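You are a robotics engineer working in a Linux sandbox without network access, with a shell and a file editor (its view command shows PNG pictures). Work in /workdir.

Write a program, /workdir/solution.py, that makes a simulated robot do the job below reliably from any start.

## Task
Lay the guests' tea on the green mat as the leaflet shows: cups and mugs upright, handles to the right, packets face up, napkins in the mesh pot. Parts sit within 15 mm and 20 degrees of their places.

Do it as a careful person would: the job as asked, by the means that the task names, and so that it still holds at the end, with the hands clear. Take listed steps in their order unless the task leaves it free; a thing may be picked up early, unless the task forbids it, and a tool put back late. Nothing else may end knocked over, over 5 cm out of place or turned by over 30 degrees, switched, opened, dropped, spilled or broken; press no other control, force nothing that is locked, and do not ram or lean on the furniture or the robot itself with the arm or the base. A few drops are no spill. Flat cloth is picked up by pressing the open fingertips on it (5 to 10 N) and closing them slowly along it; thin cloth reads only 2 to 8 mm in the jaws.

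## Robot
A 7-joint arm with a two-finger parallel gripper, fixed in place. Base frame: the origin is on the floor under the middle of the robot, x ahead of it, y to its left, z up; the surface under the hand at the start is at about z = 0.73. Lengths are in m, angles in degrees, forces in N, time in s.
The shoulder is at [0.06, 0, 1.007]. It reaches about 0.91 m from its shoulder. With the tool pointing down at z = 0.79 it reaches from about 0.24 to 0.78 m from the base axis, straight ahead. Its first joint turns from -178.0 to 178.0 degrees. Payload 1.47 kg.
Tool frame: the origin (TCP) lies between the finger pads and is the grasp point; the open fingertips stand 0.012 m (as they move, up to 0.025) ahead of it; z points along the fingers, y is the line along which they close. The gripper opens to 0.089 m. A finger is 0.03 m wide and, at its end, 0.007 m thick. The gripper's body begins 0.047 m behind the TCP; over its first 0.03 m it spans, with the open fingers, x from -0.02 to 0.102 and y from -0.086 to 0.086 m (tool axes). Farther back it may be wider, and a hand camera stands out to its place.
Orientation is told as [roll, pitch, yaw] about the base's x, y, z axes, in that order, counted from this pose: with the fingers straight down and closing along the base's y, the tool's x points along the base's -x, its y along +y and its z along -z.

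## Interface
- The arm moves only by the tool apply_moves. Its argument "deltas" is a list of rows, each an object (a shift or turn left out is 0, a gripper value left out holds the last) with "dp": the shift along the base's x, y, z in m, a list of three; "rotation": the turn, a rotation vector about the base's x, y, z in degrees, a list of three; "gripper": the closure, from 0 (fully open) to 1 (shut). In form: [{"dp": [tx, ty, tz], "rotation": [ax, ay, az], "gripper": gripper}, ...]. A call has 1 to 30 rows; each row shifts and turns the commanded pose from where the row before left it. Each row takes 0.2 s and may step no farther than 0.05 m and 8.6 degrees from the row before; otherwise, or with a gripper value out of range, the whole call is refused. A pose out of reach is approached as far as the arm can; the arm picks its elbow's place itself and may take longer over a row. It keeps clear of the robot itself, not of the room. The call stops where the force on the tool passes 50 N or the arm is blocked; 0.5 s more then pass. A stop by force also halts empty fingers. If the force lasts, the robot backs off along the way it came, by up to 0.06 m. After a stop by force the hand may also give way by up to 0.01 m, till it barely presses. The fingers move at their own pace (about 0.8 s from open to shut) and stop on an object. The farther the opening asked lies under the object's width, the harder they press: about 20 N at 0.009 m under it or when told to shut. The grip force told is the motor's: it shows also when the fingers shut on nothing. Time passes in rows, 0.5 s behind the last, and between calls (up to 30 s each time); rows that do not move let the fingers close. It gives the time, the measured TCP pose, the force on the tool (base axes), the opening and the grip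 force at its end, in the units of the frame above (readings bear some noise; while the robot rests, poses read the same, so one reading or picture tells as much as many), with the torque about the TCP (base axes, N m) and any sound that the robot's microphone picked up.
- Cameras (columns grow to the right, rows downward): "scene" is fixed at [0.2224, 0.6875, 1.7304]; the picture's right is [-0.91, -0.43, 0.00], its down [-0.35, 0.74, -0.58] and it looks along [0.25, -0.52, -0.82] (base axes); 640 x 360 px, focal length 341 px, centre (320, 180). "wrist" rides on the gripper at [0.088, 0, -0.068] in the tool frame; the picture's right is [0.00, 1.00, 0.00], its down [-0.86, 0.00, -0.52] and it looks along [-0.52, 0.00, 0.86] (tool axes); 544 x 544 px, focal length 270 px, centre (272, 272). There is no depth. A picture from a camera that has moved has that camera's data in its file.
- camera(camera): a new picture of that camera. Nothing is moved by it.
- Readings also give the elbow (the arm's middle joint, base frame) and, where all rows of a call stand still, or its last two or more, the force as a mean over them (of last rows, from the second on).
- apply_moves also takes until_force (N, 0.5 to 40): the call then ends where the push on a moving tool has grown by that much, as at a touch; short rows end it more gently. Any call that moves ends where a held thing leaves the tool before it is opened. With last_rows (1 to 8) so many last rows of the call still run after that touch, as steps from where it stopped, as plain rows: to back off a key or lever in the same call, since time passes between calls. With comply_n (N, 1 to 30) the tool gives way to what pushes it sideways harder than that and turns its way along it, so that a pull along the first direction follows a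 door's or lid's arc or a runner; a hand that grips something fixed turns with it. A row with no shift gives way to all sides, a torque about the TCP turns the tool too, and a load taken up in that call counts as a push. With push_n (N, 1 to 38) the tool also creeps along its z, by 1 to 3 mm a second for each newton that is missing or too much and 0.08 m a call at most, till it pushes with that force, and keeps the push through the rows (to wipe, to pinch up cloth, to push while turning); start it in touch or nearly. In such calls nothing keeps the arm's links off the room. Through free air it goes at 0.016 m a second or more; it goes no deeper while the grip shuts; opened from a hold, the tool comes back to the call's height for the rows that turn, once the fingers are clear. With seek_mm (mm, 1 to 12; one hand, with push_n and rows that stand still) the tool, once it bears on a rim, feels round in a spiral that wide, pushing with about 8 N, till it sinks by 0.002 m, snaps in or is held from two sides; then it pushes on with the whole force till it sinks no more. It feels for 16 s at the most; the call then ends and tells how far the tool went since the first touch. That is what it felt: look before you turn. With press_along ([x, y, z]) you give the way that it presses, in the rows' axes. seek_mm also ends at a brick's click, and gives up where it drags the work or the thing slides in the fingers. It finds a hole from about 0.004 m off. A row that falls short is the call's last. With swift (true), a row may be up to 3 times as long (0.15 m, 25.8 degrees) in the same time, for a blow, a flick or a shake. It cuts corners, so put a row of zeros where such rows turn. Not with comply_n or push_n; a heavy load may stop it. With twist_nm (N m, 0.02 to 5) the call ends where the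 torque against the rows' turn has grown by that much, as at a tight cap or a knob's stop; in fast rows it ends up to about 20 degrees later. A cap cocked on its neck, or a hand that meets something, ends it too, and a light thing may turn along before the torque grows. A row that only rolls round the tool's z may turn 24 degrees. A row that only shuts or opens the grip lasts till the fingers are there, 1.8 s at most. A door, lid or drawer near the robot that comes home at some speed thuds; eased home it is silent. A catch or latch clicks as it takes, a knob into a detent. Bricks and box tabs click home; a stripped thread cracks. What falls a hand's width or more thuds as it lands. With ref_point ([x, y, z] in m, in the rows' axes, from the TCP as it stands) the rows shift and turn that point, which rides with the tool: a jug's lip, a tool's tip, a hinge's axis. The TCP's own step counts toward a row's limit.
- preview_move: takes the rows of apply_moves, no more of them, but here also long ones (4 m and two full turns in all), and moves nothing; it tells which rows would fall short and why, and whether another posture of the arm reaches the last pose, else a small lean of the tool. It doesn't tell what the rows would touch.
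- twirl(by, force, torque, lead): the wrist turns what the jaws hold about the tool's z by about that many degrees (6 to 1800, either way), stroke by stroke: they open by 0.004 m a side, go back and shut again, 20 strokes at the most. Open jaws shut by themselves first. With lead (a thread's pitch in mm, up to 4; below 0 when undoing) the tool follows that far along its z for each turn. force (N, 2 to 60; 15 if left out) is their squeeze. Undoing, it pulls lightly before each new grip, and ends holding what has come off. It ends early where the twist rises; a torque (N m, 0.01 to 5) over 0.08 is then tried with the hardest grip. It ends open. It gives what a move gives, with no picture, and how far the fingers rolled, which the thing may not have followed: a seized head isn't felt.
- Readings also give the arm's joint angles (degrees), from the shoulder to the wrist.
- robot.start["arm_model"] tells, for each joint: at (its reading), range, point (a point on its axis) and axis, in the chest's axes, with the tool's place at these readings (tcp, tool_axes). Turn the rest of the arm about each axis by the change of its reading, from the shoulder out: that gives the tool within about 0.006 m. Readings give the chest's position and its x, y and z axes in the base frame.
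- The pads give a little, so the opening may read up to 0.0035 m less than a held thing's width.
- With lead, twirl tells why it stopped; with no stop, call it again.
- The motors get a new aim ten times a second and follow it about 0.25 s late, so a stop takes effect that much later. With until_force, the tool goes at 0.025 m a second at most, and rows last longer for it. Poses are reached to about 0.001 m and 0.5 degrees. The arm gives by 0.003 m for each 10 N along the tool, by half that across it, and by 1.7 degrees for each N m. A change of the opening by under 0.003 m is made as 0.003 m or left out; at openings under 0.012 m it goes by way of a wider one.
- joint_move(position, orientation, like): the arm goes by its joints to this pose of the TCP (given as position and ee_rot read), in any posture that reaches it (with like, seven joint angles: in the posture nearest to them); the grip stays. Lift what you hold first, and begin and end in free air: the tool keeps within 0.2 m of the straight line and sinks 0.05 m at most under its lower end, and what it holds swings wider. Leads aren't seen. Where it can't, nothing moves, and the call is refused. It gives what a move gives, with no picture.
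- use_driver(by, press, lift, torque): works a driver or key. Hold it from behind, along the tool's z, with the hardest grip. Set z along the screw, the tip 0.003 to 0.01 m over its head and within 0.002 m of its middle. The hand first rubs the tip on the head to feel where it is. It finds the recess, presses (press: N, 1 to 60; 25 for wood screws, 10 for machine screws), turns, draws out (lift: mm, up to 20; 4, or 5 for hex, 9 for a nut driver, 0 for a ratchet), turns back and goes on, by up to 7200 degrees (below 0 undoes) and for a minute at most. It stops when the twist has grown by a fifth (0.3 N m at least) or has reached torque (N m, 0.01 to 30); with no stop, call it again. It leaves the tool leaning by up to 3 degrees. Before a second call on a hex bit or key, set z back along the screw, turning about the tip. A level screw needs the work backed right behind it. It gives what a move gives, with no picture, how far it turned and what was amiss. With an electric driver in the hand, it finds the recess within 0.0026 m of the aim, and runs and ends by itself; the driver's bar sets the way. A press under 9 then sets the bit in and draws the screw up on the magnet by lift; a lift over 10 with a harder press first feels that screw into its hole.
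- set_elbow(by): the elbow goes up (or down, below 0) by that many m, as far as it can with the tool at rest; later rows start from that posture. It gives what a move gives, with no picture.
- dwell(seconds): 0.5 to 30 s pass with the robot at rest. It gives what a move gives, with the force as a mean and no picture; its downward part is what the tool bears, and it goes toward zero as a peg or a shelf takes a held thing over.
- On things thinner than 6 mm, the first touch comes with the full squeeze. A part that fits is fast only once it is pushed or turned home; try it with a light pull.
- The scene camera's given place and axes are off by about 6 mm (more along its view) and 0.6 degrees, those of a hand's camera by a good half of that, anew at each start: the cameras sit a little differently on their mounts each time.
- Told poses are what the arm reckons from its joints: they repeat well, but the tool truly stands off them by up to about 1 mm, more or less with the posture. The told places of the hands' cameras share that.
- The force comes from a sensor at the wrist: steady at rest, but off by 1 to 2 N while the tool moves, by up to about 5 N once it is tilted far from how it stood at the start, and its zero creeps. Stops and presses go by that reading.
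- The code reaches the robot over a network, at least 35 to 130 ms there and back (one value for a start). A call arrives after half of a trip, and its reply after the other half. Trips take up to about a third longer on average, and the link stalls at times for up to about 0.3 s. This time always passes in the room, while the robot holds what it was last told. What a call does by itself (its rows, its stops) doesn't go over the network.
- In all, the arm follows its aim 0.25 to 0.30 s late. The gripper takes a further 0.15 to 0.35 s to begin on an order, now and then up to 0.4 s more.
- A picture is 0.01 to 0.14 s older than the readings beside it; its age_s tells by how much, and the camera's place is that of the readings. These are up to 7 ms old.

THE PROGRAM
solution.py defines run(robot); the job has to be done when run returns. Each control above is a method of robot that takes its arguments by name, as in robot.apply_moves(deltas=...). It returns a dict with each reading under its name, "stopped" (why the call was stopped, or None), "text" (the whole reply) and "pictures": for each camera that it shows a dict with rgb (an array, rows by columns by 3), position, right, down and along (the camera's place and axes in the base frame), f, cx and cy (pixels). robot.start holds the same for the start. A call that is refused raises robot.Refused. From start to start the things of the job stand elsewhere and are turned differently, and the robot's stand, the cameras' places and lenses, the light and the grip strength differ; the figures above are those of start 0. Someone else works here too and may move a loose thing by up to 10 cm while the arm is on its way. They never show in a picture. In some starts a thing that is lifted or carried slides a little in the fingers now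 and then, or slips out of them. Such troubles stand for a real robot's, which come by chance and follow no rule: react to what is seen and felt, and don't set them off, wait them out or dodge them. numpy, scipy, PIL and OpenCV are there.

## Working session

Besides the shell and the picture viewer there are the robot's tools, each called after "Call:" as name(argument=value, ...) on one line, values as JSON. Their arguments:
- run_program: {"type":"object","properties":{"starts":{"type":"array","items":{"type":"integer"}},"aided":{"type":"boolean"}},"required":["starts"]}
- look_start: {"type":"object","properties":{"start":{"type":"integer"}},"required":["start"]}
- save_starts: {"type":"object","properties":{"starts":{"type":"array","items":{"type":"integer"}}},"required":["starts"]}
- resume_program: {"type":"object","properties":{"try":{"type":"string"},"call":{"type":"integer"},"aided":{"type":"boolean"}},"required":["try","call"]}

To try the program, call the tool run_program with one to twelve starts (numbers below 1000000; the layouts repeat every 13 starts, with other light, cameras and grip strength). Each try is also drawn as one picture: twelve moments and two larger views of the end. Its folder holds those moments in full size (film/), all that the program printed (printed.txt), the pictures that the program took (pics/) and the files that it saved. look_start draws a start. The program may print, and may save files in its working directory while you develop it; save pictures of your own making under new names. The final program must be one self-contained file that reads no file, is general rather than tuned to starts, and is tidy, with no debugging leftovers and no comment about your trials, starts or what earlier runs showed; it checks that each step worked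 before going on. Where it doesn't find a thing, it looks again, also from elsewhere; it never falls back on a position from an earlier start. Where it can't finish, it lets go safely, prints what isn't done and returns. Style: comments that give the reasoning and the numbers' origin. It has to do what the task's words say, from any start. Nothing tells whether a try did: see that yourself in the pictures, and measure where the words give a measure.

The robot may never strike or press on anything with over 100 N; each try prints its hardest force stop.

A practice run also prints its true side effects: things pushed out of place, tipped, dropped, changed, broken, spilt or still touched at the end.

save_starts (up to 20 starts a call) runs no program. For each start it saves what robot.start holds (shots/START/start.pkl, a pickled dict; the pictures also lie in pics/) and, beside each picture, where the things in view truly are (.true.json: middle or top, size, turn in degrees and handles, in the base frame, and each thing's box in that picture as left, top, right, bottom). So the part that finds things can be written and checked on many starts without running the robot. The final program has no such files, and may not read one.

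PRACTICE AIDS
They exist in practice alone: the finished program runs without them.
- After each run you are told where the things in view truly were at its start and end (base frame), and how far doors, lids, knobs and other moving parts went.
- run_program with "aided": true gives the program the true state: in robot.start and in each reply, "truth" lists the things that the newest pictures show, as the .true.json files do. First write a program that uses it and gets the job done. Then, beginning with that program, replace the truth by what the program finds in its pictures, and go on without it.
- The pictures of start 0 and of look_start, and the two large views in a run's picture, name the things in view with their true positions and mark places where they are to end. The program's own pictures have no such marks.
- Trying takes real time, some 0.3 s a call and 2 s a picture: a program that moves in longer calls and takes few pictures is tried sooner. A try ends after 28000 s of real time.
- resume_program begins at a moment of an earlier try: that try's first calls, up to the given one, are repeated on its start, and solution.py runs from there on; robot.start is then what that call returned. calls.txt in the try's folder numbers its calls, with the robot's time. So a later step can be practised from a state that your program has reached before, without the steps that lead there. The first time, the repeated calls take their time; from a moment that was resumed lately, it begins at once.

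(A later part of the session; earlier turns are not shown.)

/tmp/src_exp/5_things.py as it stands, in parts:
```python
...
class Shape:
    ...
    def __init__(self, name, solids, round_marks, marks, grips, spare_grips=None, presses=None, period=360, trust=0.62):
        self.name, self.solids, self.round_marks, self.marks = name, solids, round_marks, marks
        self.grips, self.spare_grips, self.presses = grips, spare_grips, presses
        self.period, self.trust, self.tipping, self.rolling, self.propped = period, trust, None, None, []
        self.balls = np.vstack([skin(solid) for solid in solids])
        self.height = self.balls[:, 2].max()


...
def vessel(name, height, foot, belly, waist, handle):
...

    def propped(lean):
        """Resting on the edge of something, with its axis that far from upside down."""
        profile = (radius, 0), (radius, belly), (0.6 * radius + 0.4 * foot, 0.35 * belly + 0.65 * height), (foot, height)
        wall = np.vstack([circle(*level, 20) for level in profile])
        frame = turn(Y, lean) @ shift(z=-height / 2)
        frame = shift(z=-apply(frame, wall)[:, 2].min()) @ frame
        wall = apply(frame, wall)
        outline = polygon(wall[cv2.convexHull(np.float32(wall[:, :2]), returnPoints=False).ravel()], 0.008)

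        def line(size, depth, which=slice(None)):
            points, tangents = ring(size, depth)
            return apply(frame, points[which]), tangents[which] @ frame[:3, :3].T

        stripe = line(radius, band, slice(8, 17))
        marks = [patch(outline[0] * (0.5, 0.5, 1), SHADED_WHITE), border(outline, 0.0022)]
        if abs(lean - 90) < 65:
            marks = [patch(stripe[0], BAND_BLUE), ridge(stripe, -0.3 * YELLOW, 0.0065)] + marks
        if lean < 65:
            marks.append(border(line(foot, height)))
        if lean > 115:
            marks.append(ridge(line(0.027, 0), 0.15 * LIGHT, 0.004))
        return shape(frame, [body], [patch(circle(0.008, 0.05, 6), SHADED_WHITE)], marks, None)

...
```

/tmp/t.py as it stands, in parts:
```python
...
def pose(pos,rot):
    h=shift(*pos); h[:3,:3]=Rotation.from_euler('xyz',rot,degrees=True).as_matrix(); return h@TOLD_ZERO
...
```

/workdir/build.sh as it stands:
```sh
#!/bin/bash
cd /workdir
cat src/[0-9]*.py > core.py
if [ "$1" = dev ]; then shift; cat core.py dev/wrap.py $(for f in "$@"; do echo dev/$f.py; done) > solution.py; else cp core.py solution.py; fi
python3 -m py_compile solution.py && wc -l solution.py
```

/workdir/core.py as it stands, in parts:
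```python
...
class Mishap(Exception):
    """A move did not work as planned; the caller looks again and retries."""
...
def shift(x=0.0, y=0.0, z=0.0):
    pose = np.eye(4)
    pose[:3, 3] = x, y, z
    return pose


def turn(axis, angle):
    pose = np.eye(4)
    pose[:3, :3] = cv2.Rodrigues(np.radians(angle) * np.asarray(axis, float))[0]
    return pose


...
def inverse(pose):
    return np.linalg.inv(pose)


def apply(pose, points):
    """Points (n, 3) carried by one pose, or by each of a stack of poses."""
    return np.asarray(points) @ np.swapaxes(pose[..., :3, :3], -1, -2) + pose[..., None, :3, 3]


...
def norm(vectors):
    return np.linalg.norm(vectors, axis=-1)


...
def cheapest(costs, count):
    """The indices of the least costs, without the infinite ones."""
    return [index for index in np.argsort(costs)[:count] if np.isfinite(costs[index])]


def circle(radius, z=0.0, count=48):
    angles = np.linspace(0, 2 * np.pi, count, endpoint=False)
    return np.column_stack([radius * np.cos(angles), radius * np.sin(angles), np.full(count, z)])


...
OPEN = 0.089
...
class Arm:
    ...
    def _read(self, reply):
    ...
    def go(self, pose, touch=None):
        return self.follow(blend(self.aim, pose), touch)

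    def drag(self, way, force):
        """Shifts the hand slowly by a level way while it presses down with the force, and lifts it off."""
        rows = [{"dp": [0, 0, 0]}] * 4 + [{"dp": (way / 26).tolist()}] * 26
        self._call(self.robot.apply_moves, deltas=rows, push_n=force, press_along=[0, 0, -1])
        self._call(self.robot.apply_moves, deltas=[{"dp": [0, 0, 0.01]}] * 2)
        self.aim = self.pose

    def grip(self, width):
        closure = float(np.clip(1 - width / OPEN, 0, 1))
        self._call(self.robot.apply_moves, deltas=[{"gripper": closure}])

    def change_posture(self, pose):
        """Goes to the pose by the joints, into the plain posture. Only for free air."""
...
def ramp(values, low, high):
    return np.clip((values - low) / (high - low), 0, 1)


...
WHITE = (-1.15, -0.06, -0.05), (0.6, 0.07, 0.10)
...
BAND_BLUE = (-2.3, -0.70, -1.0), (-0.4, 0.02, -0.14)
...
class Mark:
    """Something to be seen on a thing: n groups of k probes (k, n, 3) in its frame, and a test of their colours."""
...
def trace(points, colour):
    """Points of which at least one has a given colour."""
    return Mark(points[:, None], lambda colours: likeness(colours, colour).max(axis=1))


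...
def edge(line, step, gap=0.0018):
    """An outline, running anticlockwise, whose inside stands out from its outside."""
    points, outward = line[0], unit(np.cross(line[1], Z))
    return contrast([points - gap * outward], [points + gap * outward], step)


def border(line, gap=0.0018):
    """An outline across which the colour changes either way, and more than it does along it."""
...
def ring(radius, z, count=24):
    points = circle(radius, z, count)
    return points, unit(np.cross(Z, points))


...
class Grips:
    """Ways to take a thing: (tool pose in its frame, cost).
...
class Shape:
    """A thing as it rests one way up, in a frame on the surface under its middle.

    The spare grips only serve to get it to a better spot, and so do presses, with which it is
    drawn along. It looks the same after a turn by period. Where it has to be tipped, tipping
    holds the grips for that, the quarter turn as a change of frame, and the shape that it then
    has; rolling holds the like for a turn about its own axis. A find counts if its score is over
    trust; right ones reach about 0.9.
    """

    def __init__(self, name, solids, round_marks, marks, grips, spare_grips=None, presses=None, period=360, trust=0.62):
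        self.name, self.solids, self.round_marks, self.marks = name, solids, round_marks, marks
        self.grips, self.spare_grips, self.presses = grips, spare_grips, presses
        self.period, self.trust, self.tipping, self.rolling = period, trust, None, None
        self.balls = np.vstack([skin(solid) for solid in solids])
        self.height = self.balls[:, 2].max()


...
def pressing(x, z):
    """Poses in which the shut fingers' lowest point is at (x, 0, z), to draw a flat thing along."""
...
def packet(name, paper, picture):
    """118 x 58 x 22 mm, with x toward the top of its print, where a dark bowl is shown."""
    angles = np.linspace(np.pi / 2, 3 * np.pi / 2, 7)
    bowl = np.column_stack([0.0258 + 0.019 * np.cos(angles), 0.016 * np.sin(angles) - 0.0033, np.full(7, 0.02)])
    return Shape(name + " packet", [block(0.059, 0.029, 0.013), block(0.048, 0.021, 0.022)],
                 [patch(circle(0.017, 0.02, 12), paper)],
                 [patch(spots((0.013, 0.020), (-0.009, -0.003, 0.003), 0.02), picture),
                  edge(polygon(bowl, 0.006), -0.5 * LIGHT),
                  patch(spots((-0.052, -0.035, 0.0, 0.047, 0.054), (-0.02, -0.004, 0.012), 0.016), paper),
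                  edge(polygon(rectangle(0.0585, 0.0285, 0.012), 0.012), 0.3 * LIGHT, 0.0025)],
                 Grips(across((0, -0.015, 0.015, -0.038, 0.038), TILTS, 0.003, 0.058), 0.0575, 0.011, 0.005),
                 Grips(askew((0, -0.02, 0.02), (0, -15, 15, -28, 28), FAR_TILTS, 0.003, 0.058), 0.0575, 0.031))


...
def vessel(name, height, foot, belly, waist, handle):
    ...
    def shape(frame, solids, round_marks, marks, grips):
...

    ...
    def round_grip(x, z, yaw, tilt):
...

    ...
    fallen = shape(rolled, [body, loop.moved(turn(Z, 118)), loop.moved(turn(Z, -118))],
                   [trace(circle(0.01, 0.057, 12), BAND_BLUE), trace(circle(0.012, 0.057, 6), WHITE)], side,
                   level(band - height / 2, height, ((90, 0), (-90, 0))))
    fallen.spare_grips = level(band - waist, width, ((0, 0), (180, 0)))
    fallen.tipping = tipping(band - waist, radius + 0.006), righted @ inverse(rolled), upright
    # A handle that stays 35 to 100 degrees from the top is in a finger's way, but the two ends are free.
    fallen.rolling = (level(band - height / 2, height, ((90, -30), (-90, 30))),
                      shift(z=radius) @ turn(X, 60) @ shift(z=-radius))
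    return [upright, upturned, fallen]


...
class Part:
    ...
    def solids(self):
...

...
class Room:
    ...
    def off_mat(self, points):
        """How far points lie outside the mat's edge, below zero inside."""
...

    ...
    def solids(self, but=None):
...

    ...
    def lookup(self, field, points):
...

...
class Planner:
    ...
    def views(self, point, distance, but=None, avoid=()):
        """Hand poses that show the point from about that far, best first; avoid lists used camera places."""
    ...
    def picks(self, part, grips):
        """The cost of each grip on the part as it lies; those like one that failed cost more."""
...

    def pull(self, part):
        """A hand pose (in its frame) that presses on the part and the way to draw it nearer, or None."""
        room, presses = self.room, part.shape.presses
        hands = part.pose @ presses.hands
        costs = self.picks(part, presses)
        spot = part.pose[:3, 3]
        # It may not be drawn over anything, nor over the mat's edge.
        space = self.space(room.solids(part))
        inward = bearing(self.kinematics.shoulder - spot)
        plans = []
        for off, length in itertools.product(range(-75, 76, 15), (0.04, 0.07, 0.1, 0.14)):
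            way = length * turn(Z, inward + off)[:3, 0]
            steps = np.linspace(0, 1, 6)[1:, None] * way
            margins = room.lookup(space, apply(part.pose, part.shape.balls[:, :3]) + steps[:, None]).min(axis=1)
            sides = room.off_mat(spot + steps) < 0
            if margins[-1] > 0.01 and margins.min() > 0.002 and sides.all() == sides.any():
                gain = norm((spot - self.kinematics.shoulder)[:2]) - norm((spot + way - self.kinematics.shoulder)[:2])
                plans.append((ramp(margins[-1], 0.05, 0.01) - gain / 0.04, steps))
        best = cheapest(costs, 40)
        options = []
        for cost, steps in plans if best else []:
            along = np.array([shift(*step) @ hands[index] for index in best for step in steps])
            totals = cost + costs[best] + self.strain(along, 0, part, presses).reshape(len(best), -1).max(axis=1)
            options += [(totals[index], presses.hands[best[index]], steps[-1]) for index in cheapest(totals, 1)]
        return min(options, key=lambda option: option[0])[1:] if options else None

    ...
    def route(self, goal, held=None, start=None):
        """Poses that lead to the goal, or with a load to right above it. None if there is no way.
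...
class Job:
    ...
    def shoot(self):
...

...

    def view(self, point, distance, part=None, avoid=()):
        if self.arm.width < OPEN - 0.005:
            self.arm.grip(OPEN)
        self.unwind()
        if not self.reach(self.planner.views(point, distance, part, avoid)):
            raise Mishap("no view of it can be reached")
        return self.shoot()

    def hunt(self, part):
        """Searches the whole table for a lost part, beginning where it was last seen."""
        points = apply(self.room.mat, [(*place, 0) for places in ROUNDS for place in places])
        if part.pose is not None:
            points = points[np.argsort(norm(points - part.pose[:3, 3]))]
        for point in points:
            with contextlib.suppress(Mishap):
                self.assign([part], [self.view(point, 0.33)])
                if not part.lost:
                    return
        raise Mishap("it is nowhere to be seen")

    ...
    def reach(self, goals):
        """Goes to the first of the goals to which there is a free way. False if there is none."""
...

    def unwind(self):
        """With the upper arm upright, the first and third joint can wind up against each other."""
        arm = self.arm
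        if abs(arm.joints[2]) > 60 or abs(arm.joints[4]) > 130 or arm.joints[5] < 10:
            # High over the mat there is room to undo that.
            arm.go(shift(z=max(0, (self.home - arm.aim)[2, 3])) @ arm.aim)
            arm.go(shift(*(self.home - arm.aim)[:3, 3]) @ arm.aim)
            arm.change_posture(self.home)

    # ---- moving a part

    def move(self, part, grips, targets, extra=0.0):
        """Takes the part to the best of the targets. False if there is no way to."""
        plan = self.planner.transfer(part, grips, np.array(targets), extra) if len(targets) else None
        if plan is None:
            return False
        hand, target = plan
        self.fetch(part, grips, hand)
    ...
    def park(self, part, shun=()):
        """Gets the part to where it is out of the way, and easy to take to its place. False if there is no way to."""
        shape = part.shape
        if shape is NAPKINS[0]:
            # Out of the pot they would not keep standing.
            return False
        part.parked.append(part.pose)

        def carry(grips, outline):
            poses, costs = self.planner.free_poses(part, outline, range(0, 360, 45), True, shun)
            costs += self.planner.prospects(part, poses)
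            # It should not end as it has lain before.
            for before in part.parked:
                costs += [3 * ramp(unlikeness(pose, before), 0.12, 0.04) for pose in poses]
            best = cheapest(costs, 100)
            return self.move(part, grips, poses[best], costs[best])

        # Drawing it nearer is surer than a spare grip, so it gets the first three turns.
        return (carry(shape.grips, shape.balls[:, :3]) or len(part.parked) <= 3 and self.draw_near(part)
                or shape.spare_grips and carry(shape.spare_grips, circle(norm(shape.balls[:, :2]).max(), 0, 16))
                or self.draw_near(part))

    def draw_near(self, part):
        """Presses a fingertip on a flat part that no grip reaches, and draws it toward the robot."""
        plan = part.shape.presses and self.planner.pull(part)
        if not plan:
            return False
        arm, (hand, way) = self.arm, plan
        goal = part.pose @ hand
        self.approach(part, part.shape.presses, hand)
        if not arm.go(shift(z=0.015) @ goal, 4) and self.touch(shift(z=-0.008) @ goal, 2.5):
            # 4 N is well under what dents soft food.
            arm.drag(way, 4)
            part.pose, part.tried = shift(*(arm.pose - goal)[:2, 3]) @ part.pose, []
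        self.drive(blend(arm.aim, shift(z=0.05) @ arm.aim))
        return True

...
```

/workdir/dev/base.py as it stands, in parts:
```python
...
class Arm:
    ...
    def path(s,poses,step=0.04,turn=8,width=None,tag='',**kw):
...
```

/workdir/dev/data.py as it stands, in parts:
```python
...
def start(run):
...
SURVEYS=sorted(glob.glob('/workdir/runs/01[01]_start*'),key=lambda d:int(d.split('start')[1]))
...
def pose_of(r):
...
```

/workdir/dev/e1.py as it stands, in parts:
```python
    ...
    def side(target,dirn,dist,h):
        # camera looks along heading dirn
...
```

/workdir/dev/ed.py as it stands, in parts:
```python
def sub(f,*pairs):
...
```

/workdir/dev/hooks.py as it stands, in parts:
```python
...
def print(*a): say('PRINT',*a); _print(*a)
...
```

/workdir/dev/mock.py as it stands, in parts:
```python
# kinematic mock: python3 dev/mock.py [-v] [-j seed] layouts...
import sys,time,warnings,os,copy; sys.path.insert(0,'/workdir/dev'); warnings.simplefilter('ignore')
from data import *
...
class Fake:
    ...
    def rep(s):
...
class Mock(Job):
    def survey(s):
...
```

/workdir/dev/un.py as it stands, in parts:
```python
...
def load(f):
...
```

Call:
resume_program(try="039_start149", call=588)

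```text
start 149: the program ran to its end; ended at 1211 s after 0 calls; force stops 1, the hardest at 50 N; side effects: guest spoon is still touched; picture: runs/043_start149/film.png
truly, at the start (base frame, m): banded saucer middle [0.438, -0.217, 0.74], turned -180.0 degrees; banded cup middle [0.404, 0.462, 0.762], turned -174.0 degrees; banded mug middle [0.511, 0.462, 0.77], turned -174.0 degrees; brass spoon middle [0.448, 0.567, 0.733], turned -173.0 degrees; banded saucer middle [0.445, -0.36, 0.74], turned 101.0 degrees; banded cup middle [0.404, 0.369, 0.762], turned 177.0 degrees; banded mug middle [0.512, 0.37, 0.77], turned 177.0 degrees; brass spoon middle [0.862, 0.335, 0.733], turned -124.0 degrees; orange snack packet middle [0.61, -0.261, 0.741], turned -80.0 degrees; purple snack packet middle [0.589, -0.362, 0.741], turned -85.0 degrees; blue snack packet middle [0.599, -0.173, 0.741], turned -89.0 degrees; small mesh pot middle [0.69, 0.375, 0.774], turned -171.0 degrees; napkin bundle middle [0.767, -0.249, 0.739], turned 11.0 degrees; cup tray middle [0.462, 0.416, 0.738], turned -90.0 degrees
truly, at the end (base frame, m): banded saucer middle [0.452, 0.226, 0.744], turned -121.0 degrees; banded cup middle [0.452, 0.214, 0.766], turned -92.0 degrees; banded mug middle [0.612, 0.238, 0.77], turned -92.0 degrees; banded saucer middle [0.451, -0.018, 0.744], turned 129.0 degrees; banded cup middle [0.451, -0.029, 0.766], turned -92.0 degrees; banded mug middle [0.612, -0.08, 0.77], turned -90.0 degrees; brass spoon middle [0.772, 0.368, 0.734], turned -108.0 degrees; orange snack packet middle [0.613, 0.158, 0.745], turned -92.0 degrees; purple snack packet middle [0.609, 0.085, 0.745], turned -90.0 degrees; blue snack packet middle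 [0.609, 0.01, 0.745], turned -90.0 degrees; small mesh pot middle [0.533, -0.328, 0.774], turned -171.0 degrees; napkin bundle middle [0.767, -0.249, 0.739], turned 11.0 degrees; spoon rest middle [0.661, 0.479, 0.735], turned -90.0 degrees; cup tray middle [0.462, 0.416, 0.738], turned -89.0 degrees; tea setting leaflet middle [0.807, 0.044, 0.863], turned -89.0 degrees; green tea mat middle [0.527, 0.085, 0.732], turned -90.0 degrees
truly, parts that move: yellow mailer right inner wall turns from 90 (shut) to 0 (open) degrees: 0 at the start, 0 to 0 on the way, 0 at the end; yellow mailer right outer wall turns from 90 (shut) to 0 (open) degrees: -0 at the start, -0 to -0 on the way, -0 at the end; yellow mailer right back ear turns from 90 (shut) to 0 (open) degrees: 0 at the start, 0 to 0 on the way, 0 at the end; yellow mailer right front ear turns from 90 (shut) to 0 (open) degrees: -0 at the start, -0 to -0 on the way, -0 at the end; yellow mailer right lid wing turns from 90 (shut) to 0 (open) degrees: 0 at the start, 0 to 0 on the way, 0 at the end; yellow mailer front wall turns from 90 (shut) to 0 (open) degrees: 0 at the start, 0 to 0 on the way, 0 at the end
t: 1211.1
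position: [0.7424, 0.346, 0.7586]
ee_rot: [38.6, 12.5, -121.0]
wrist_force: [0.0, 0.8, 0.2]
moment: [-0.08, -0.03, -0.05]
grip_width: 0.0081
grasp_force: 1.6
joint angles: [36.7, 61.8, -7.9, 67.7, -47.1, 32.2, 16.6]
elbow: [0.2909, 0.163, 1.0999]
joints allow a turn about the tool's z of: [200.0, -200.0]
chest position: [-0.0, 0.0, 1.0071]
chest axes: [[1.0, 0.0, 0.0], [0.0, 1.0, 0.0001], [0.0, -0.0001, 1.0
```

```bash
cd /workdir && cat > solution.py <<'E'
def run(robot):
    print(robot.start.get('stopped'), '|', robot.start.get('text')[420:])
    robot.camera(camera='wrist')
E
```

```text
(no output)
```

Call:
resume_program(try="039_start149", call=588)

```text
start 149: the program ran to its end; ended at 1211 s after 1 calls; force stops 1, the hardest at 50 N; side effects: guest spoon is still touched; picture: runs/044_start149/film.png
truly, at the start (base frame, m): banded saucer middle [0.438, -0.217, 0.74], turned -180.0 degrees; banded cup middle [0.404, 0.462, 0.762], turned -174.0 degrees; banded mug middle [0.511, 0.462, 0.77], turned -174.0 degrees; brass spoon middle [0.448, 0.567, 0.733], turned -173.0 degrees; banded saucer middle [0.445, -0.36, 0.74], turned 101.0 degrees; banded cup middle [0.404, 0.369, 0.762], turned 177.0 degrees; banded mug middle [0.512, 0.37, 0.77], turned 177.0 degrees; brass spoon middle [0.862, 0.335, 0.733], turned -124.0 degrees; orange snack packet middle [0.61, -0.261, 0.741], turned -80.0 degrees; purple snack packet middle [0.589, -0.362, 0.741], turned -85.0 degrees; blue snack packet middle [0.599, -0.173, 0.741], turned -89.0 degrees; small mesh pot middle [0.69, 0.375, 0.774], turned -171.0 degrees; napkin bundle middle [0.767, -0.249, 0.739], turned 11.0 degrees; cup tray middle [0.462, 0.416, 0.738],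 turned -90.0 degrees
truly, at the end (base frame, m): banded saucer middle [0.452, 0.226, 0.744], turned -121.0 degrees; banded cup middle [0.452, 0.214, 0.766], turned -92.0 degrees; banded mug middle [0.612, 0.238, 0.77], turned -92.0 degrees; banded saucer middle [0.451, -0.018, 0.744], turned 129.0 degrees; banded cup middle [0.451, -0.029, 0.766], turned -92.0 degrees; banded mug middle [0.612, -0.08, 0.77], turned -90.0 degrees; brass spoon middle [0.772, 0.368, 0.734], turned -108.0 degrees; orange snack packet middle [0.613, 0.158, 0.745], turned -92.0 degrees; purple snack packet middle [0.609, 0.085, 0.745], turned -90.0 degrees; blue snack packet middle [0.609, 0.01, 0.745], turned -90.0 degrees; small mesh pot middle [0.533, -0.328, 0.774], turned -171.0 degrees; napkin bundle middle [0.767, -0.249, 0.739], turned 11.0 degrees; spoon rest middle [0.661, 0.479, 0.735], turned -90.0 degrees; cup tray middle [0.462, 0.416, 0.738], turned -89.0 degrees; tea setting leaflet middle [0.807, 0.044, 0.863], turned -89.0 degrees; green tea mat middle [0.527, 0.085, 0.732], turned -90.0 degrees
stopped in row 25: the force on the tool passed its limit at 50 N (the readings are from after the stop); the commanded pose is now the measured one | ]]
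stops so far: 1, the hardest at 50 N
stopped in row 25: the force on the tool passed its limit at 50 N (the readings are from after the stop); the commanded pose is now the measured one
```

```bash
cd /workdir && cat dev/ed.py dev/wrap.py dev/hooks.py dev/drop.py; cat > /tmp/e.py <<'E'
import sys; sys.path.insert(0,'/workdir/dev')
from ed import sub
sub('2_arm',
('''        """Shifts the hand slowly by a level way while it presses down with the force, and lifts it off."""
''','''        """Shifts the hand slowly by a level way while it presses down with the force, and lifts it off.

        It ends early if something catches.
        """
'''),
('deltas=rows, push_n=force, press_along=[0, 0, -1])','deltas=rows, push_n=force, press_along=[0, 0, -1], until_force=4 * force)'))
sub('5_things',
('FAR_TILTS, 0.003, 0.058), 0.0575, 0.031))','FAR_TILTS, 0.003, 0.058), 0.0575, 0.031),\n                 pressing(0, 0.022))'))
sub('7_planning',
(('    def pull(self, part):','        best = cheapest(costs, 40)'),'''    def pull(self, part):
        """A hand pose (in its frame) that presses on the part and the way to draw it to a better spot, or None."""
        room, presses = self.room, part.shape.presses
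        hands = part.pose @ presses.hands
        costs = self.picks(part, presses)
        spot = part.pose[:3, 3]
        # It may not be drawn over anything, nor over the mat's edge. From far out it has to come nearer.
        space = self.space(room.solids(part))
        plans = []
        for yaw, length in itertools.product(range(0, 360, 15), (0.04, 0.07, 0.1, 0.14)):
            steps = np.linspace(0, length, 6)[:, None] * turn(Z, yaw)[:3, 0]
            margins = room.lookup(space, apply(part.pose, part.shape.balls[:, :3]) + steps[:, None]).min(axis=1)
            free = margins[-1] > 0.01 and margins[1:].min() > min(0.002, margins[0] - 0.001)
            sides = room.off_mat(spot + steps[1:]) < 0
            out = norm((spot + steps - self.kinematics.shoulder)[:, :2])
            if free and sides.all() == sides.any() and out[-1] < max(0.58, out[0] - length / 5):
                cost = 2 * ramp(margins[-1], 0.05, 0.01) + max(0.36 - out[-1], 0, out[-1] - 0.58) / 0.04 + 3 * length
                plans.append((cost, steps[1:]))
'''),
('        for cost, steps in plans if best else []:','        for cost, steps in sorted(plans, key=lambda plan: plan[0])[:44] if best else []:'))
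sub('8_job',
(('    def view(self','    def hunt('),'''    def view(self, point, distance, part=None, avoid=()):
        arm = self.arm
        if arm.width < OPEN - 0.005:
            arm.grip(OPEN)
        # With the upper arm upright, the first and third joint can wind up against each other.
        if abs(arm.joints[2]) > 60 or abs(arm.joints[4]) > 130 or arm.joints[5] < 10:
            self.unwind()
        for _ in range(2):
            if self.reach(self.planner.views(point, distance, part, avoid)):
                return self.shoot()
            if self.planner.route(self.home) is not None:
                break
            # No way at all leads on from here, as when a joint has come to its stop.
            self.unwind()
        raise Mishap("no view of it can be reached")

'''),
(('    def unwind(self','    # ---- moving a part'),'''    def unwind(self):
        """Brings the arm back into its plain posture, high over the mat, where there is room for that."""
        arm = self.arm
        arm.go(shift(z=max(0, (self.home - arm.aim)[2, 3])) @ arm.aim)
        arm.go(shift(*(self.home - arm.aim)[:3, 3]) @ arm.aim)
        arm.change_posture(self.home)

'''),
('"""Presses a fingertip on a flat part that no grip reaches, and draws it toward the robot."""','"""Presses a fingertip on a flat part that no grip reaches, and draws it nearer or clear of its neighbours."""'),
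('# Drawing it nearer is surer','# Drawing it along is surer'))
E
python3 /tmp/e.py; sed -i 's/draw_near/draw/g' src/*.py dev/mock.py dev/hooks.py; ./build.sh; grep -n "def pull" -A32 core.py | tail -12; awk 'length>120' core.py
```

```text
def sub(f,*pairs):
    f='/workdir/'+f; s=open(f).read()
    for a,b in pairs:
        if isinstance(a,tuple): i=s.index(a[0]); a=s[i:s.index(a[1],i) if a[1] else None]
        assert s.count(a)==1,(f,a,s.count(a))
        s=s.replace(a,b)
    open(f,'w').write(s)


# ======== dev wrapper
import pickle as _pk, time as _time, traceback as _tb
_L=open('log.txt','w')
def say(*a): _L.write(' '.join(map(str,a))+'\n'); _L.flush()
class Rec:
    def __init__(s,robot): s._r=robot; s.start=robot.start; s.Refused=robot.Refused; s.n=0; s.calls=0; s.last=robot.start; s.truth=robot.start.get('truth'); s.tag=''; s.cal=s.note=None; _pk.dump(robot.start,open('start.pkl','wb'))
    def __getattr__(s,name):
        def f(**kw):
            s.calls+=1
            r=getattr(s._r,name)(**kw)
            if r.get('truth'): s.truth=r['truth']
            if name=='camera':
                P=dict(r['pictures'][kw['camera']]); P['rgb']=cv2.imencode('.png',P['rgb'])[1]
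                _pk.dump(dict(P,reading={k:v for k,v in s.last.items() if k not in('pictures','text','truth')},truth=s.truth,call=s.calls,tag=s.tag,cal=s.cal,note=s.note),open('p%03d.pkl'%s.n,'wb')); say('  #%d pic %d %s'%(s.calls,s.n,s.tag)); s.n+=1
            elif 'position' in r:
                s.last=r; d=kw.get('deltas',[])
                say('  #%d %s n%d%s t%.0f p%s F%s w%.4f/%.0f q%s %s'%(s.calls,name[:5],len(d),' g' if d and 'gripper' in d[0] else ' u' if 'until_force' in kw else '',r['t'],r['position'],r['wrist_force'],r['grip_width'],r['grasp_force'],np.round(r['joint angles']).astype(int).tolist(),(r['stopped'] or '')[:110]),{k:v for k,v in r.items() if 'sound' in k or 'hear' in k} or '')
            return r
        return f
_print=print
def print(*a): say('PRINT',*a); _print(*a)
def _ix(p,sh): return (p.shapes+[sh]).index(sh)
_NAMES={'mug':'banded mug','cup':'banded cup','saucer':'banded saucer','spoon':'brass spoon','pot':'small mesh pot','napkins':'napkin bundle'}
def _true(job,part,near=None):
    n=_NAMES.get(part.name,part.name.replace(' packet',' snack packet')); near=part.pose[:3,3] if near is None else near
    c=[t for t in job.robot.truth or [] if t['name']==n]
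    return min(c,key=lambda t:norm(np.array(t['centre'])[:2]-near[:2])) if c else None
def _cmp(job,part):
    t=_true(job,part)
    if t is None: return ''
    y=t['yaw']+(90 if 'packet' in part.name or 'napkin' in part.name else 0); c=np.array(t['centre'],float)
    if part.name in('cup','mug') and t['tilt']%180<20: c[:2]-=np.array([np.cos(np.radians(y)),np.sin(np.radians(y))])*(t['size'][0]-.058)/2
    k=360/part.shape.period
    return 'ERR %s dyaw %.0f tilt %s foot %.3f'%(np.round(1000*(part.pose[:2,3]-c[:2]),1),wrap(k*(bearing(part.pose[:,0])-y))/k if k<3 else 0,t['tilt'],t['foot_top_z'][0])
def _uv(job,p): q=inverse(job.room.mat)@p; return '(%.3f %.3f %.3f %.0f)'%(*q[:3,3],bearing(q[:,0]))
def _hook(cls,name,before=None,after=None):
    if not hasattr(cls,name): return
    f=getattr(cls,name)
    def g(s,*a,**k):
        if before: before(s,*a,**k)
        t=_time.process_time(); r=f(s,*a,**k); _T[name]=_T.get(name,0)+_time.process_time()-t
        if after: after(s,r,*a,**k)
        return r
    setattr(cls,name,g)
_T={}
def _tag(t): return lambda s,*a,**k:setattr(s.robot,'tag',t+(' '+a[0].name if a and isinstance(a[0],Part) else ''))
_hook(Job,'survey',_tag('survey'),lambda s,r:[say('FOUND',p.name,p.pose is not None and (_uv(s,p.pose),_ix(p,p.shape))) for p in s.room.parts]+[say('FIX',[_uv(s,f.pose) for f in s.room.fixtures[2:]])])
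_hook(Job,'hunt',_tag('hunt'),lambda s,r,p:setattr(s.robot,'tag','look '+p.name))
_hook(Job,'look',_tag('look'),lambda s,r,p,*a,**k:say('LOOK',p.name,_ix(p,p.shape),_uv(s,p.pose),_cmp(s,p)))
_hook(Job,'finds',None,lambda s,r,p,*a,**k:s.robot.tag!='survey' and say('  finds',[(round(float(x[0]),2),_ix(p,x[1]),_uv(s,x[2])) for x in r][:4]))
_hook(Job,'fetch',lambda s,p,g,h:(_tag('fetch')(s,p),say('FETCH',p.name,np.round(h[:3,3],3),'yaw %.0f lean %.0f'%(yaw_of(h),np.degrees(np.arccos(-h[2,2]))))))
_hook(Job,'deliver',lambda s,t,*a,**k:say('DELIVER',_uv(s,t)))
for _n in('strain','route','views','transfer','free_spots'): _hook(Planner,_n)
_hook(Room,'note')
_hook(Job,'recover',lambda s:print('mishap',s.robot.tag,'|',str(__import__('sys').exc_info()[1])[:60]))
_hook(Job,'still_there',None,lambda s,r,p,*a:r or say('NOT THERE',p.name))
_hook(Job,'draw_near',None,lambda s,r,p:say('DRAW',p.name,r))
_hook(Job,'view',lambda s,pt,d,p=None,*a:p is None and setattr(s.robot,'tag','final'))
_touch=Job.touch
def _t(s,goal,force):
    if s.held and DEV_PICS: s.robot.tag='held '+s.held[0].name; s.robot.note=dict(hand=s.held[2],shape=(s.held[0].shapes+[s.held[0].shape]).index(s.held[0].shape)); s.picture()
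    return _touch(s,goal,force)
Job.touch=_t
def _sz(s,p,g,h):
    if DEV_PICS: s.robot.tag='at '+p.name; s.robot.note=dict(hand=h,shape=(p.shapes+[p.shape]).index(p.shape)); s.picture()
_hook(Job,'seize',_sz)
_shoot=Job.picture
def _p(s): s.robot.cal=(s.room.mat if s.room else None,s.errors,s.tint); return _shoot(s)
Job.picture=_p
DEV_PICS=False
_run=run
def run(robot):
    R=Rec(robot)
    try: _run(R)
    except Exception: say(_tb.format_exc()); _print(_tb.format_exc()[-600:])
    say('CPU',{k:round(v,1) for k,v in _T.items()},round(_time.process_time()))
_hook(Job,'face_down',None,lambda s,r,p,sh:say('FACE',r,round(float(rim_light(sh,p.pose)),2)))
_hook(Room,'move_mat',None,lambda s,r,m:say('MAT MOVED',np.round(m[:3,3],4),round(bearing(m[:,0]),1)))
_hook(Arm,'change_posture',lambda s,p:say('POSTURE',s.joints.round()))
_rng=np.random.default_rng(int(_time.time()*1000)%100000+__import__('os').getpid())
_drive=Job.drive
def _d(s,path):
    if s.held and len(path)>3 and _rng.random()<DROP:
        k=int(_rng.integers(2,len(path))); _drive(s,path[:k]); g=s.held[1]
        say('DROP',s.held[0].name,k,len(path),_uv(s,s.arm.pose@inverse(s.held[2])))
        s.arm.grip(min(OPEN,g.width+.012)); s.arm.grip(max(0,g.width-.015))
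        raise Mishap('forced drop %d'%_rng.integers(99))
    _drive(s,path)
Job.drive=_d
DROP=.2
2037 solution.py
1312-            along = np.array([shift(*step) @ hands[index] for index in best for step in steps])
1313-            totals = cost + costs[best] + self.strain(along, 0, part, presses).reshape(len(best), -1).max(axis=1)
1314-            options += [(totals[index], presses.hands[best[index]], steps[-1]) for index in cheapest(totals, 1)]
1315-        return min(options, key=lambda option: option[0])[1:] if options else None
1316-
1317-    def space(self, solids):
1318-        """For each cell of the table, how far it is to the solids, to clutter or to the edge."""
1319-        return np.min([self.room.free] + [solid.distance(self.room.cells + 0.012 * Z) for solid in solids], axis=0)
1320-
1321-    def free_poses(self, part, outline, yaws, for_long, shun=()):
1322-        """Level poses for a part with room round its outline and far from shun, and their costs.
1323-Traceback (most recent call last):
  File "/tmp/e.py", line 3, in <module>
    sub('2_arm',
    ~~~^^^^^^^^^
    ('''        """Shifts the hand slowly by a level way while it presses down with the force, and lifts it off."""
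    ^^^^^^^^^^^^^^^^^^^^^^^^^^^^^^^^^^^^^^^^^^^^^^^^^^^^^^^^^^^^^^^^^^^^^^^^^^^^^^^^^^^^^^^^^^^^^^^^^^^^^^^^^^^^^^^
    ...<4 lines>...
    '''),
    ^^^^^
    ('deltas=rows, push_n=force, press_along=[0, 0, -1])','deltas=rows, push_n=force, press_along=[0, 0, -1], until_force=4 * force)'))
    ^^^^^^^^^^^^^^^^^^^^^^^^^^^^^^^^^^^^^^^^^^^^^^^^^^^^^^^^^^^^^^^^^^^^^^^^^^^^^^^^^^^^^^^^^^^^^^^^^^^^^^^^^^^^^^^^^^^^^^^^^^^^^^^^^^^
  File "/workdir/dev/ed.py", line 2, in sub
    f='/workdir/'+f; s=open(f).read()
                       ~~~~^^^
FileNotFoundError: [Errno 2] No such file or directory: '/workdir/2_arm'
```

```bash
cd /workdir && sed -i -E "s#^sub\('([0-9]_[a-z]+)',#sub('src/\1.py',#" /tmp/e.py && python3 /tmp/e.py && sed -i 's/draw_near/draw/g' dev/wrap.py && ./build.sh && awk 'length>120' core.py; ./build.sh dev hooks res; sed -n '85,100p' runs/039_start141/calls.txt | tr '\n' ';'; cat dev/l.sh
```

```text
2047 solution.py
2142 solution.py
85 169.2 s camera;86 171.4 s apply_moves;87 171.4 s camera;88 177.9 s apply_moves;89 178.0 s camera;90 184.1 s apply_moves;91 184.1 s camera;92 188.3 s apply_moves;93 191.1 s apply_moves;94 193.5 s apply_moves;95 194.4 s set_elbow;96 194.4 s camera;97 197.8 s apply_moves;98 199.6 s apply_moves;99 201.1 s apply_moves;100 205.8 s apply_moves;#!/bin/bash
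# l.sh [run-prefix] [pattern]: compact log
d=$(ls -d /workdir/runs/$1* | tail -1)
sed -E "s/np.float64//g; s/, /,/g" $d/log.txt | grep -E "${2:-.}" | cut -c1-${3:-190}
```

Call:
resume_program(try="039_start141", call=100)

```text
start 141: the program ran to its end; ended at 337 s after 85 calls; force stops 0; side effects: guest napkins is still touched; picture: runs/045_start141/film.png
truly, at the start (base frame, m): banded saucer middle [0.309, -0.305, 0.741], turned 39.0 degrees; banded cup middle [0.321, 0.318, 0.762], turned -177.0 degrees; banded mug middle [0.428, 0.312, 0.77], turned -177.0 degrees; brass spoon middle [0.561, 0.414, 0.743], turned 73.0 degrees; banded saucer middle [0.34, -0.463, 0.74], turned 171.0 degrees; banded cup middle [0.316, 0.226, 0.762], turned 174.0 degrees; banded mug middle [0.423, 0.22, 0.77], turned 174.0 degrees; brass spoon middle [0.743, 0.285, 0.733], turned -125.0 degrees; orange snack packet middle [0.48, -0.406, 0.741], turned -93.0 degrees; purple snack packet middle [0.497, -0.503, 0.741], turned -98.0 degrees; blue snack packet middle [0.504, -0.323, 0.741], turned -89.0 degrees; small mesh pot middle [0.559, 0.225, 0.774], turned 179.0 degrees; napkin bundle middle [0.623, -0.404, 0.739], turned 15.0 degrees; green tea mat middle [0.427, -0.065, 0.732], turned -90.0 degrees
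truly, at the end (base frame, m): banded saucer middle [0.309, -0.305, 0.741], turned 39.0 degrees; banded cup middle [0.321, 0.318, 0.762], turned -177.0 degrees; banded mug middle [0.428, 0.312, 0.77], turned -177.0 degrees; brass spoon middle [0.561, 0.414, 0.743], turned 73.0 degrees; banded saucer middle [0.34, -0.463, 0.74], turned 171.0 degrees; banded cup middle [0.316, 0.226, 0.762], turned 174.0 degrees; banded mug middle [0.423, 0.22, 0.77], turned 174.0 degrees; brass spoon middle [0.743, 0.285, 0.733], turned -125.0 degrees; orange snack packet middle [0.509, 0.011, 0.745], turned -90.0 degrees; purple snack packet middle [0.507, -0.381, 0.741], turned -94.0 degrees; blue snack packet middle [0.504, -0.319, 0.741], turned -92.0 degrees; small mesh pot middle [0.559, 0.225, 0.774], turned 179.0 degrees; napkin bundle middle [0.49, -0.518, 1.024], turned 39.0 degrees
truly, parts that move: yellow mailer right inner wall turns from 90 (shut) to 0 (open) degrees: 0 at the start, 0 to 0 on the way, 0 at the end; yellow mailer right wall top turns from 90 (shut) to 0 (open) degrees: 0 at the start, 0 to 0 on the way, 0 at the end; yellow mailer right lid wing turns from 90 (shut) to 0 (open) degrees: 0 at the start, 0 to 0 on the way, 0 at the end
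Not done: the setting was given up, since the leaflet was not found, so no way is known to be free
```

Call:
resume_program(try="039_start141", call=85)

```text
start 141: the program ran to its end; ended at 1398 s after 650 calls; force stops 0; side effects: none; picture: runs/046_start141/film.png
truly, at the start (base frame, m): banded saucer middle [0.309, -0.305, 0.741], turned 39.0 degrees; banded cup middle [0.321, 0.318, 0.762], turned -177.0 degrees; banded mug middle [0.428, 0.312, 0.77], turned -177.0 degrees; brass spoon middle [0.561, 0.414, 0.743], turned 73.0 degrees; banded saucer middle [0.34, -0.463, 0.74], turned 171.0 degrees; banded cup middle [0.316, 0.226, 0.762], turned 174.0 degrees; banded mug middle [0.423, 0.22, 0.77], turned 174.0 degrees; brass spoon middle [0.743, 0.285, 0.733], turned -125.0 degrees; orange snack packet middle [0.48, -0.406, 0.741], turned -93.0 degrees; purple snack packet middle [0.497, -0.503, 0.741], turned -98.0 degrees; blue snack packet middle [0.504, -0.323, 0.741], turned -89.0 degrees; small mesh pot middle [0.559, 0.225, 0.774], turned 179.0 degrees; napkin bundle middle [0.623, -0.404, 0.739], turned 15.0 degrees; green tea mat middle [0.427, -0.065, 0.732], turned -90.0 degrees
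truly, at the end (base frame, m): banded saucer middle [0.351, 0.075, 0.744], turned -7.0 degrees; banded cup middle [0.35, 0.064, 0.766], turned -94.0 degrees; banded mug middle [0.51, 0.089, 0.77], turned -96.0 degrees; brass spoon middle [0.351, 0.003, 0.737], turned 0.0 degrees; banded saucer middle [0.353, -0.169, 0.744], turned -144.0 degrees; banded cup middle [0.354, -0.18, 0.766], turned -88.0 degrees; banded mug middle [0.512, -0.229, 0.77], turned -91.0 degrees; brass spoon middle [0.347, -0.243, 0.737], turned 0.0 degrees; orange snack packet middle [0.509, 0.011, 0.745], turned -90.0 degrees; purple snack packet middle [0.509, -0.064, 0.745], turned -90.0 degrees; blue snack packet middle [0.51, -0.14, 0.745], turned -90.0 degrees; small mesh pot middle [0.382, -0.065, 0.778], turned -180.0 degrees; napkin bundle middle [0.382, -0.064, 0.796], turned 90.0 degrees; green tea mat middle [0.427, -0.065, 0.732], turned -90.0 degrees; tea setting leaflet middle [0.731, -0.063, 0.863], turned -95.0 degrees; cup tray middle [0.29, 0.241, 0.738], turned -90.0 degrees
truly, parts that move: yellow mailer right inner wall turns from 90 (shut) to 0 (open) degrees: 0 at the start, 0 to 0 on the way, 0 at the end
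mishap fetch mug | the arm stopped (stopped in row 7: the held thing left the t
mishap fetch saucer | it is no longer where it was
```

```bash
cd /workdir; dev/l.sh 046 "" 170 | grep -A62 -m1 "^LOOK orange" | grep -v "set_e\|finds"
```

```text
LOOK orange packet 0 (0.082 0.077 0.000 -1) 
  #41 apply n9 t258 p[0.484,-0.1676,0.9045] F[0.4,-0.1,0.3] w0.0889/0 q[16,-4,-41,133,9,43,-72]  
  #43 apply n9 t261 p[0.4825,-0.3129,0.9021] F[0.3,-0.1,0.1] w0.0889/0 q[2,18,-46,112,28,56,-100]  
  #45 apply n8 t265 p[0.4595,-0.4262,0.9009] F[0.4,-0.1,0.5] w0.0889/0 q[-32,29,-26,93,31,67,-111]  
  #47 pic 10 look purple packet
LOOK purple packet 0 (0.079 -0.317 -0.004 -4) 
  #48 apply n1 g t270 p[0.4596,-0.4261,0.9013] F[0.3,-0.2,0.3] w0.0000/22 q[-32,29,-26,93,31,67,-111]  
  #49 apply n11 t273 p[0.5022,-0.4793,0.8933] F[0.2,-0.7,0.1] w0.0000/22 q[-32,46,-29,67,29,76,-77]  
  #51 apply n11 t277 p[0.5342,-0.5064,0.8829] F[-0.1,-0.1,0.1] w0.0000/23 q[-34,58,-28,47,22,80,-30]  
  #53 apply n11 t281 p[0.4835,-0.4005,0.8671] F[0.1,0.4,0.0] w0.0000/23 q[-12,28,-31,104,0,47,35]  
  #55 apply n11 t285 p[0.5076,-0.3851,0.8586] F[0.2,0.2,0.1] w0.0000/22 q[-17,26,-21,107,-14,40,74]  
  #57 pic 11 look purple packet
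  #58 apply n4 u t289 p[0.5078,-0.3854,0.7941] F[0.3,0.2,0.1] w0.0000/22 q[-18,33,-20,109,-13,32,75]  
  #59 apply n12 u t292 p[0.5077,-0.3853,0.7793] F[0.3,0.3,0.5] w0.0000/22 q[-18,34,-20,109,-13,30,76] stopped in row 10: the force on the tool changed by as much as was a
  #60 apply n30 u t298 p[0.474,-0.4065,0.7798] F[0.5,0.5,3.6] w0.0000/22 q[-21,32,-21,113,-13,27,72]  
  #61 apply n2 t299 p[0.4735,-0.4064,0.7969] F[0.1,0.1,0.1] w0.0000/23 q[-20,30,-22,113,-13,30,72]  
  #62 apply n3 t301 p[0.4737,-0.4062,0.8477] F[0.0,0.2,0.1] w0.0000/22 q[-19,25,-23,112,-14,36,70]  
DRAW purple packet True
  #64 apply n1 g t303 p[0.4734,-0.4063,0.8472] F[0.1,0.1,0.0] w0.0889/0 q[-19,25,-23,112,-14,36,70]  
  #65 apply n9 t306 p[0.4842,-0.3375,0.9015] F[0.1,0.2,-0.3] w0.0889/0 q[-14,14,-21,114,-13,46,74]  
  #67 pic 12 look purple packet
LOOK purple packet 0 (0.045 -0.338 -0.004 -4) 
FETCH purple packet [0.    0.    0.024] yaw 0 lean 0
  #68 apply n1 g t309 p[0.4842,-0.3378,0.9015] F[0.1,0.1,-0.4] w0.0688/0 q[-14,14,-21,115,-13,46,74]  
  #69 apply n12 t312 p[0.4807,-0.3635,0.8758] F[-0.2,0.4,0.1] w0.0688/0 q[-24,20,-15,109,-7,48,29]  
  #70 apply n12 t315 p[0.4738,-0.4025,0.8345] F[0.0,-0.1,0.0] w0.0688/0 q[-42,29,-2,101,1,51,-41]  
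  #71 pic 13 fetch purple packet
  #72 apply n4 u t318 p[0.474,-0.4027,0.7664] F[0.2,-0.2,0.2] w0.0688/0 q[-42,36,-2,102,2,42,-41]  
  #73 apply n6 u t320 p[0.4743,-0.403,0.7547] F[0.2,-0.2,0.1] w0.0688/0 q[-42,37,-2,102,2,41,-41]  
  #74 apply n1 g t322 p[0.4743,-0.403,0.755] F[0.2,-0.1,0.7] w0.0580/28 q[-42,37,-2,102,2,41,-41]  
DELIVER (0.082 0.000 0.000 0)
  #75 apply n10 t325 p[0.5121,-0.2553,0.7986] F[0.1,-0.1,-0.4] w0.0580/28 q[-30,23,1,117,0,40,-27]  
  #76 apply n9 t327 p[0.5091,-0.0651,0.78] F[0.0,-0.3,-0.4] w0.0580/28 q[-14,16,6,132,-3,32,-6]  
  #77 apply n1 u t328 p[0.5093,-0.0647,0.7704] F[0.1,-0.1,-0.4] w0.0580/28 q[-14,17,5,132,-3,30,-6]  
  #78 apply n12 u t330 p[0.5097,-0.0645,0.7589] F[0.1,-0.2,0.3] w0.0580/28 q[-14,19,5,132,-4,29,-6] stopped in row 8: the force on the tool changed by as much as was aske
  #79 apply n1 g t332 p[0.5097,-0.0645,0.7589] F[0.1,-0.2,0.3] w0.0626/0 q[-14,19,5,132,-4,29,-6]  
  #80 apply n3 t333 p[0.5094,-0.0647,0.8189] F[0.1,-0.2,0.1] w0.0626/0 q[-14,10,6,131,-2,38,-7]  
  #81 apply n1 g t334 p[0.5095,-0.0647,0.8189] F[0.3,0.0,0.1] w0.0889/0 q[-14,10,6,131,-2,38,-7]  
  #82 apply n10 t337 p[0.4436,-0.0647,0.9054] F[0.1,-0.1,0.3] w0.0889/0 q[-13,-20,3,153,8,32,-17]  
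  #83 pic 14 look purple packet
LOOK purple packet 0 (0.082 0.001 0.000 -0) 
  #84 apply n8 t340 p[0.4605,-0.1948,0.903] F[0.2,-0.3,0.2] w0.0889/0 q[-18,-8,-10,141,11,34,-37]  
  #85 apply n7 t342 p[0.4375,-0.3183,0.9015] F[-0.2,0.2,0.2] w0.0889/0 q[-24,2,-19,129,19,38,-57]  
  #87 pic 15 look blue packet
LOOK blue packet 0 (0.075 -0.254 -0.004 -2) 
FETCH blue packet [0.    0.    0.024] yaw 0 lean 0
  #88 apply n1 g t345 p[0.4378,-0.3181,0.9014] F[-0.2,0.2,0.2] w0.0688/0 q[-24,2,-19,129,19,38,-57]  
  #89 apply n7 t347 p[0.4749,-0.3205,0.8651] F[0.0,-0.2,0.1] w0.0688/0 q[-22,15,-18,118,12,44,-47]  
```

```bash
cd /workdir && ./build.sh >/dev/null; cat > dev/stuck.py <<'E'
import sys; sys.argv=sys.argv[:1]; sys.path.insert(0,'/workdir/dev')
from mock import *
d=[d for d in SURVEYS if int(d[-2:])%13==1][0]
f=Fake(start(d)); j=Mock(f); j.d=d; j.rng=None; j.survey()
s=pickle.load(open('/workdir/runs/040_start144/state.pkl','rb'))
for p in j.room.parts[:-2]: p.shape,p.pose=p.shapes[0],p.place
f.q=np.array(s['joint angles']); f.aim=pose_of(s); j.arm._read(f.rep()); j.arm.aim=j.arm.pose
print('route home',j.planner.route(j.home) is not None)
t=time.time(); j.view(j.room.parts[-3].pose[:3,3],.25); print('viewed',j.arm.joints.round(),time.time()-t)
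E
python3 dev/stuck.py; dev/l.sh 046 "LOOK (mug|cup)" | head -12
```

```text
route home False
viewed [ 21. -39.  22. 163.  -3.  50.  80.] 2.1413912773132324
LOOK mug 1 (0.011 0.285 -0.004 174) 
LOOK mug 1 (-0.064 -0.101 0.000 -120) 
LOOK mug 0 (-0.090 -0.078 0.000 50) 
LOOK mug 0 (0.084 -0.151 0.000 -91) 
LOOK mug 1 (0.015 0.379 -0.004 -178) 
LOOK mug 1 (0.032 0.373 -0.004 -178) 
LOOK mug 1 (-0.064 -0.103 0.000 -122) 
LOOK mug 0 (-0.066 -0.101 0.000 50) 
LOOK mug 0 (0.084 0.167 0.000 -97) 
LOOK cup 1 (-0.099 0.290 -0.004 175) 
LOOK cup 0 (-0.022 -0.341 -0.004 43) 
LOOK cup 0 (-0.075 -0.104 0.005 -85) 
```

```bash
cd /workdir && mkdir -p /tmp/src_v9 && cp src/*.py /tmp/src_v9/ && cat > /tmp/e.py <<'E'
import sys; sys.path.insert(0,'/workdir/dev')
from ed import sub
sub('src/5_things.py',
('''    has; rolling holds the like for a turn about its own axis. A find counts if its score is over
    trust; right ones reach about 0.9.
''','''    has; rolling holds the like for a turn about its own axis. A find counts if its score is over
    trust; right ones reach about 0.9. After a fall it may also have one of the propped shapes.
'''),
('self.period, self.trust, self.tipping, self.rolling = period, trust, None, None','self.period, self.trust, self.tipping, self.rolling, self.propped = period, trust, None, None, []'),
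('''    return [upright, upturned, fallen]
''','''
    def propped(lean):
        """Leaning on the edge of something, with its base that many degrees above its rim."""
        tipped = turn(Y, lean) @ shift(z=-radius)
        wall = apply(tipped @ rolled, np.vstack([circle(radius, 0, 4), circle(radius, belly, 4), circle(foot, height, 4)]))
        frame = shift(-radius * np.sin(np.radians(lean)), 0, -wall[:, 2].min()) @ tipped
        top = apply(frame, [2 * radius * Z])[0, 2]
        points, tangents = ring(foot, height) if lean > 0 else ring(radius, 0)
        end = apply(frame @ rolled, points), tangents @ (frame @ rolled)[:3, :3].T
        marks = [Mark(apply(frame, mark.probes), mark.test) for mark in side[:-1]] + [border(end)]
        # Its handle may be anywhere, so the jaws can also come in turned about its axis.
        turns = [frame @ shift(band - waist, 0, radius) @ turn(X, roll) @ inverse(frame @ shift(band - waist, 0, radius))
                 for roll in (0, -35, 35)]
        x, _, z = apply(frame, [(band - waist, 0, radius)])[0]
        grips = [(turned @ round_grip(x, z, yaw, tilt), abs(tilt) / 30 + 0.3 * (k > 0))
                 for k, turned in enumerate(turns) for yaw in (0, 180) for tilt in (0, -20, 20)]
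        return shape(frame @ rolled, [body], [trace(circle(0.006, top, 12), BAND_BLUE), trace(circle(0.012, top, 6), WHITE)],
                     marks, Grips(grips, width, 0.028, 0.009))

    upright.propped = [propped(lean) for lean in range(-75, 76, 15) if lean]
    return [upright, upturned, fallen]
'''))
E
python3 /tmp/e.py && ./build.sh && cat dev/lean.py; sed -n '/^def apply/,/^def /p;/^def circle/,/^def /p' core.py
```

```text
2067 solution.py
"""lean.py RUN name x y idx...: propped finds near a point in unaided pictures"""
import sys,time,warnings; sys.path.insert(0,'/workdir/dev'); warnings.simplefilter('ignore')
from un import *
np.set_printoptions(precision=3,suppress=True)
run=sys.argv[1]; shapes={'cup':CUP,'mug':MUG}[sys.argv[2]][0].propped; c=np.array([float(sys.argv[3]),float(sys.argv[4]),.73])
LE=[l for l in range(10,180,10) if l!=90]
score,g,mat,e,q,P=cal(run); tint=np.nanmedian([Shot(*p,e).sample(grid(mat,.14,.19,.005)) for p in P],axis=(0,1,2))-MAT_COLOUR
F=files(run); ims=[]
for k in map(int,sys.argv[5:]):
    p=load(F[k]); sh=Shot(*p,e,tint); pts=grid(shift(*c),.13,.13,.003).reshape(-1,3); t=time.time()
    f=sorted([(s,i,po) for i,S in enumerate(shapes) for s,po in search(S,sh,pts)],key=lambda f:-f[0])
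    near=[x for x in f if norm(x[2][:2,3]-c[:2])<.025]; far=[x for x in f if norm(x[2][:2,3]-c[:2])>=.025]
    eye=sh.pose[:3,3]-c
    print(k,'slope %.0f d %.2f'%(np.degrees(np.arccos(unit(eye)[2])),norm(eye)),' '.join('%.2f L%d (%.0f %.0f) y%.0f|'%(s,LE[i],*1000*(po[:2,3]-c[:2]),bearing(po[:,0])) for s,i,po in near[:2]+far[:3]),'%.0fs'%(time.time()-t))
    px=sh.pixels(c+.03*Z); r=.08/norm(c-sh.pose[:3,3])*270; M=np.array([[150/r,0,150-px[0]*150/r],[0,150/r,150-px[1]*150/r]])
    o=cv2.warpAffine(p[0]['rgb'],M,(300,300),flags=cv2.INTER_CUBIC)
    for (s,i,po),col in zip(near,((255,0,0),)):
        for m in shapes[i].marks[1:]:
            for u in sh.pixels(apply(po,m.probes[:2].mean(0)))@M[:,:2].T+M[:,2]: cv2.circle(o,tuple(u.round().astype(int).tolist()),1,col,-1)
    ims.append(o)
Image.fromarray(np.hstack(ims)).save('/workdir/view/s.png')
def apply(pose, points):
    """Points (n, 3) carried by one pose, or by each of a stack of poses."""
    return np.asarray(points) @ np.swapaxes(pose[..., :3, :3], -1, -2) + pose[..., None, :3, 3]


def carried(poses, balls):
def circle(radius, z=0.0, count=48):
    angles = np.linspace(0, 2 * np.pi, count, endpoint=False)
    return np.column_stack([radius * np.cos(angles), radius * np.sin(angles), np.full(count, z)])


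def polygon(corners, spacing):
```

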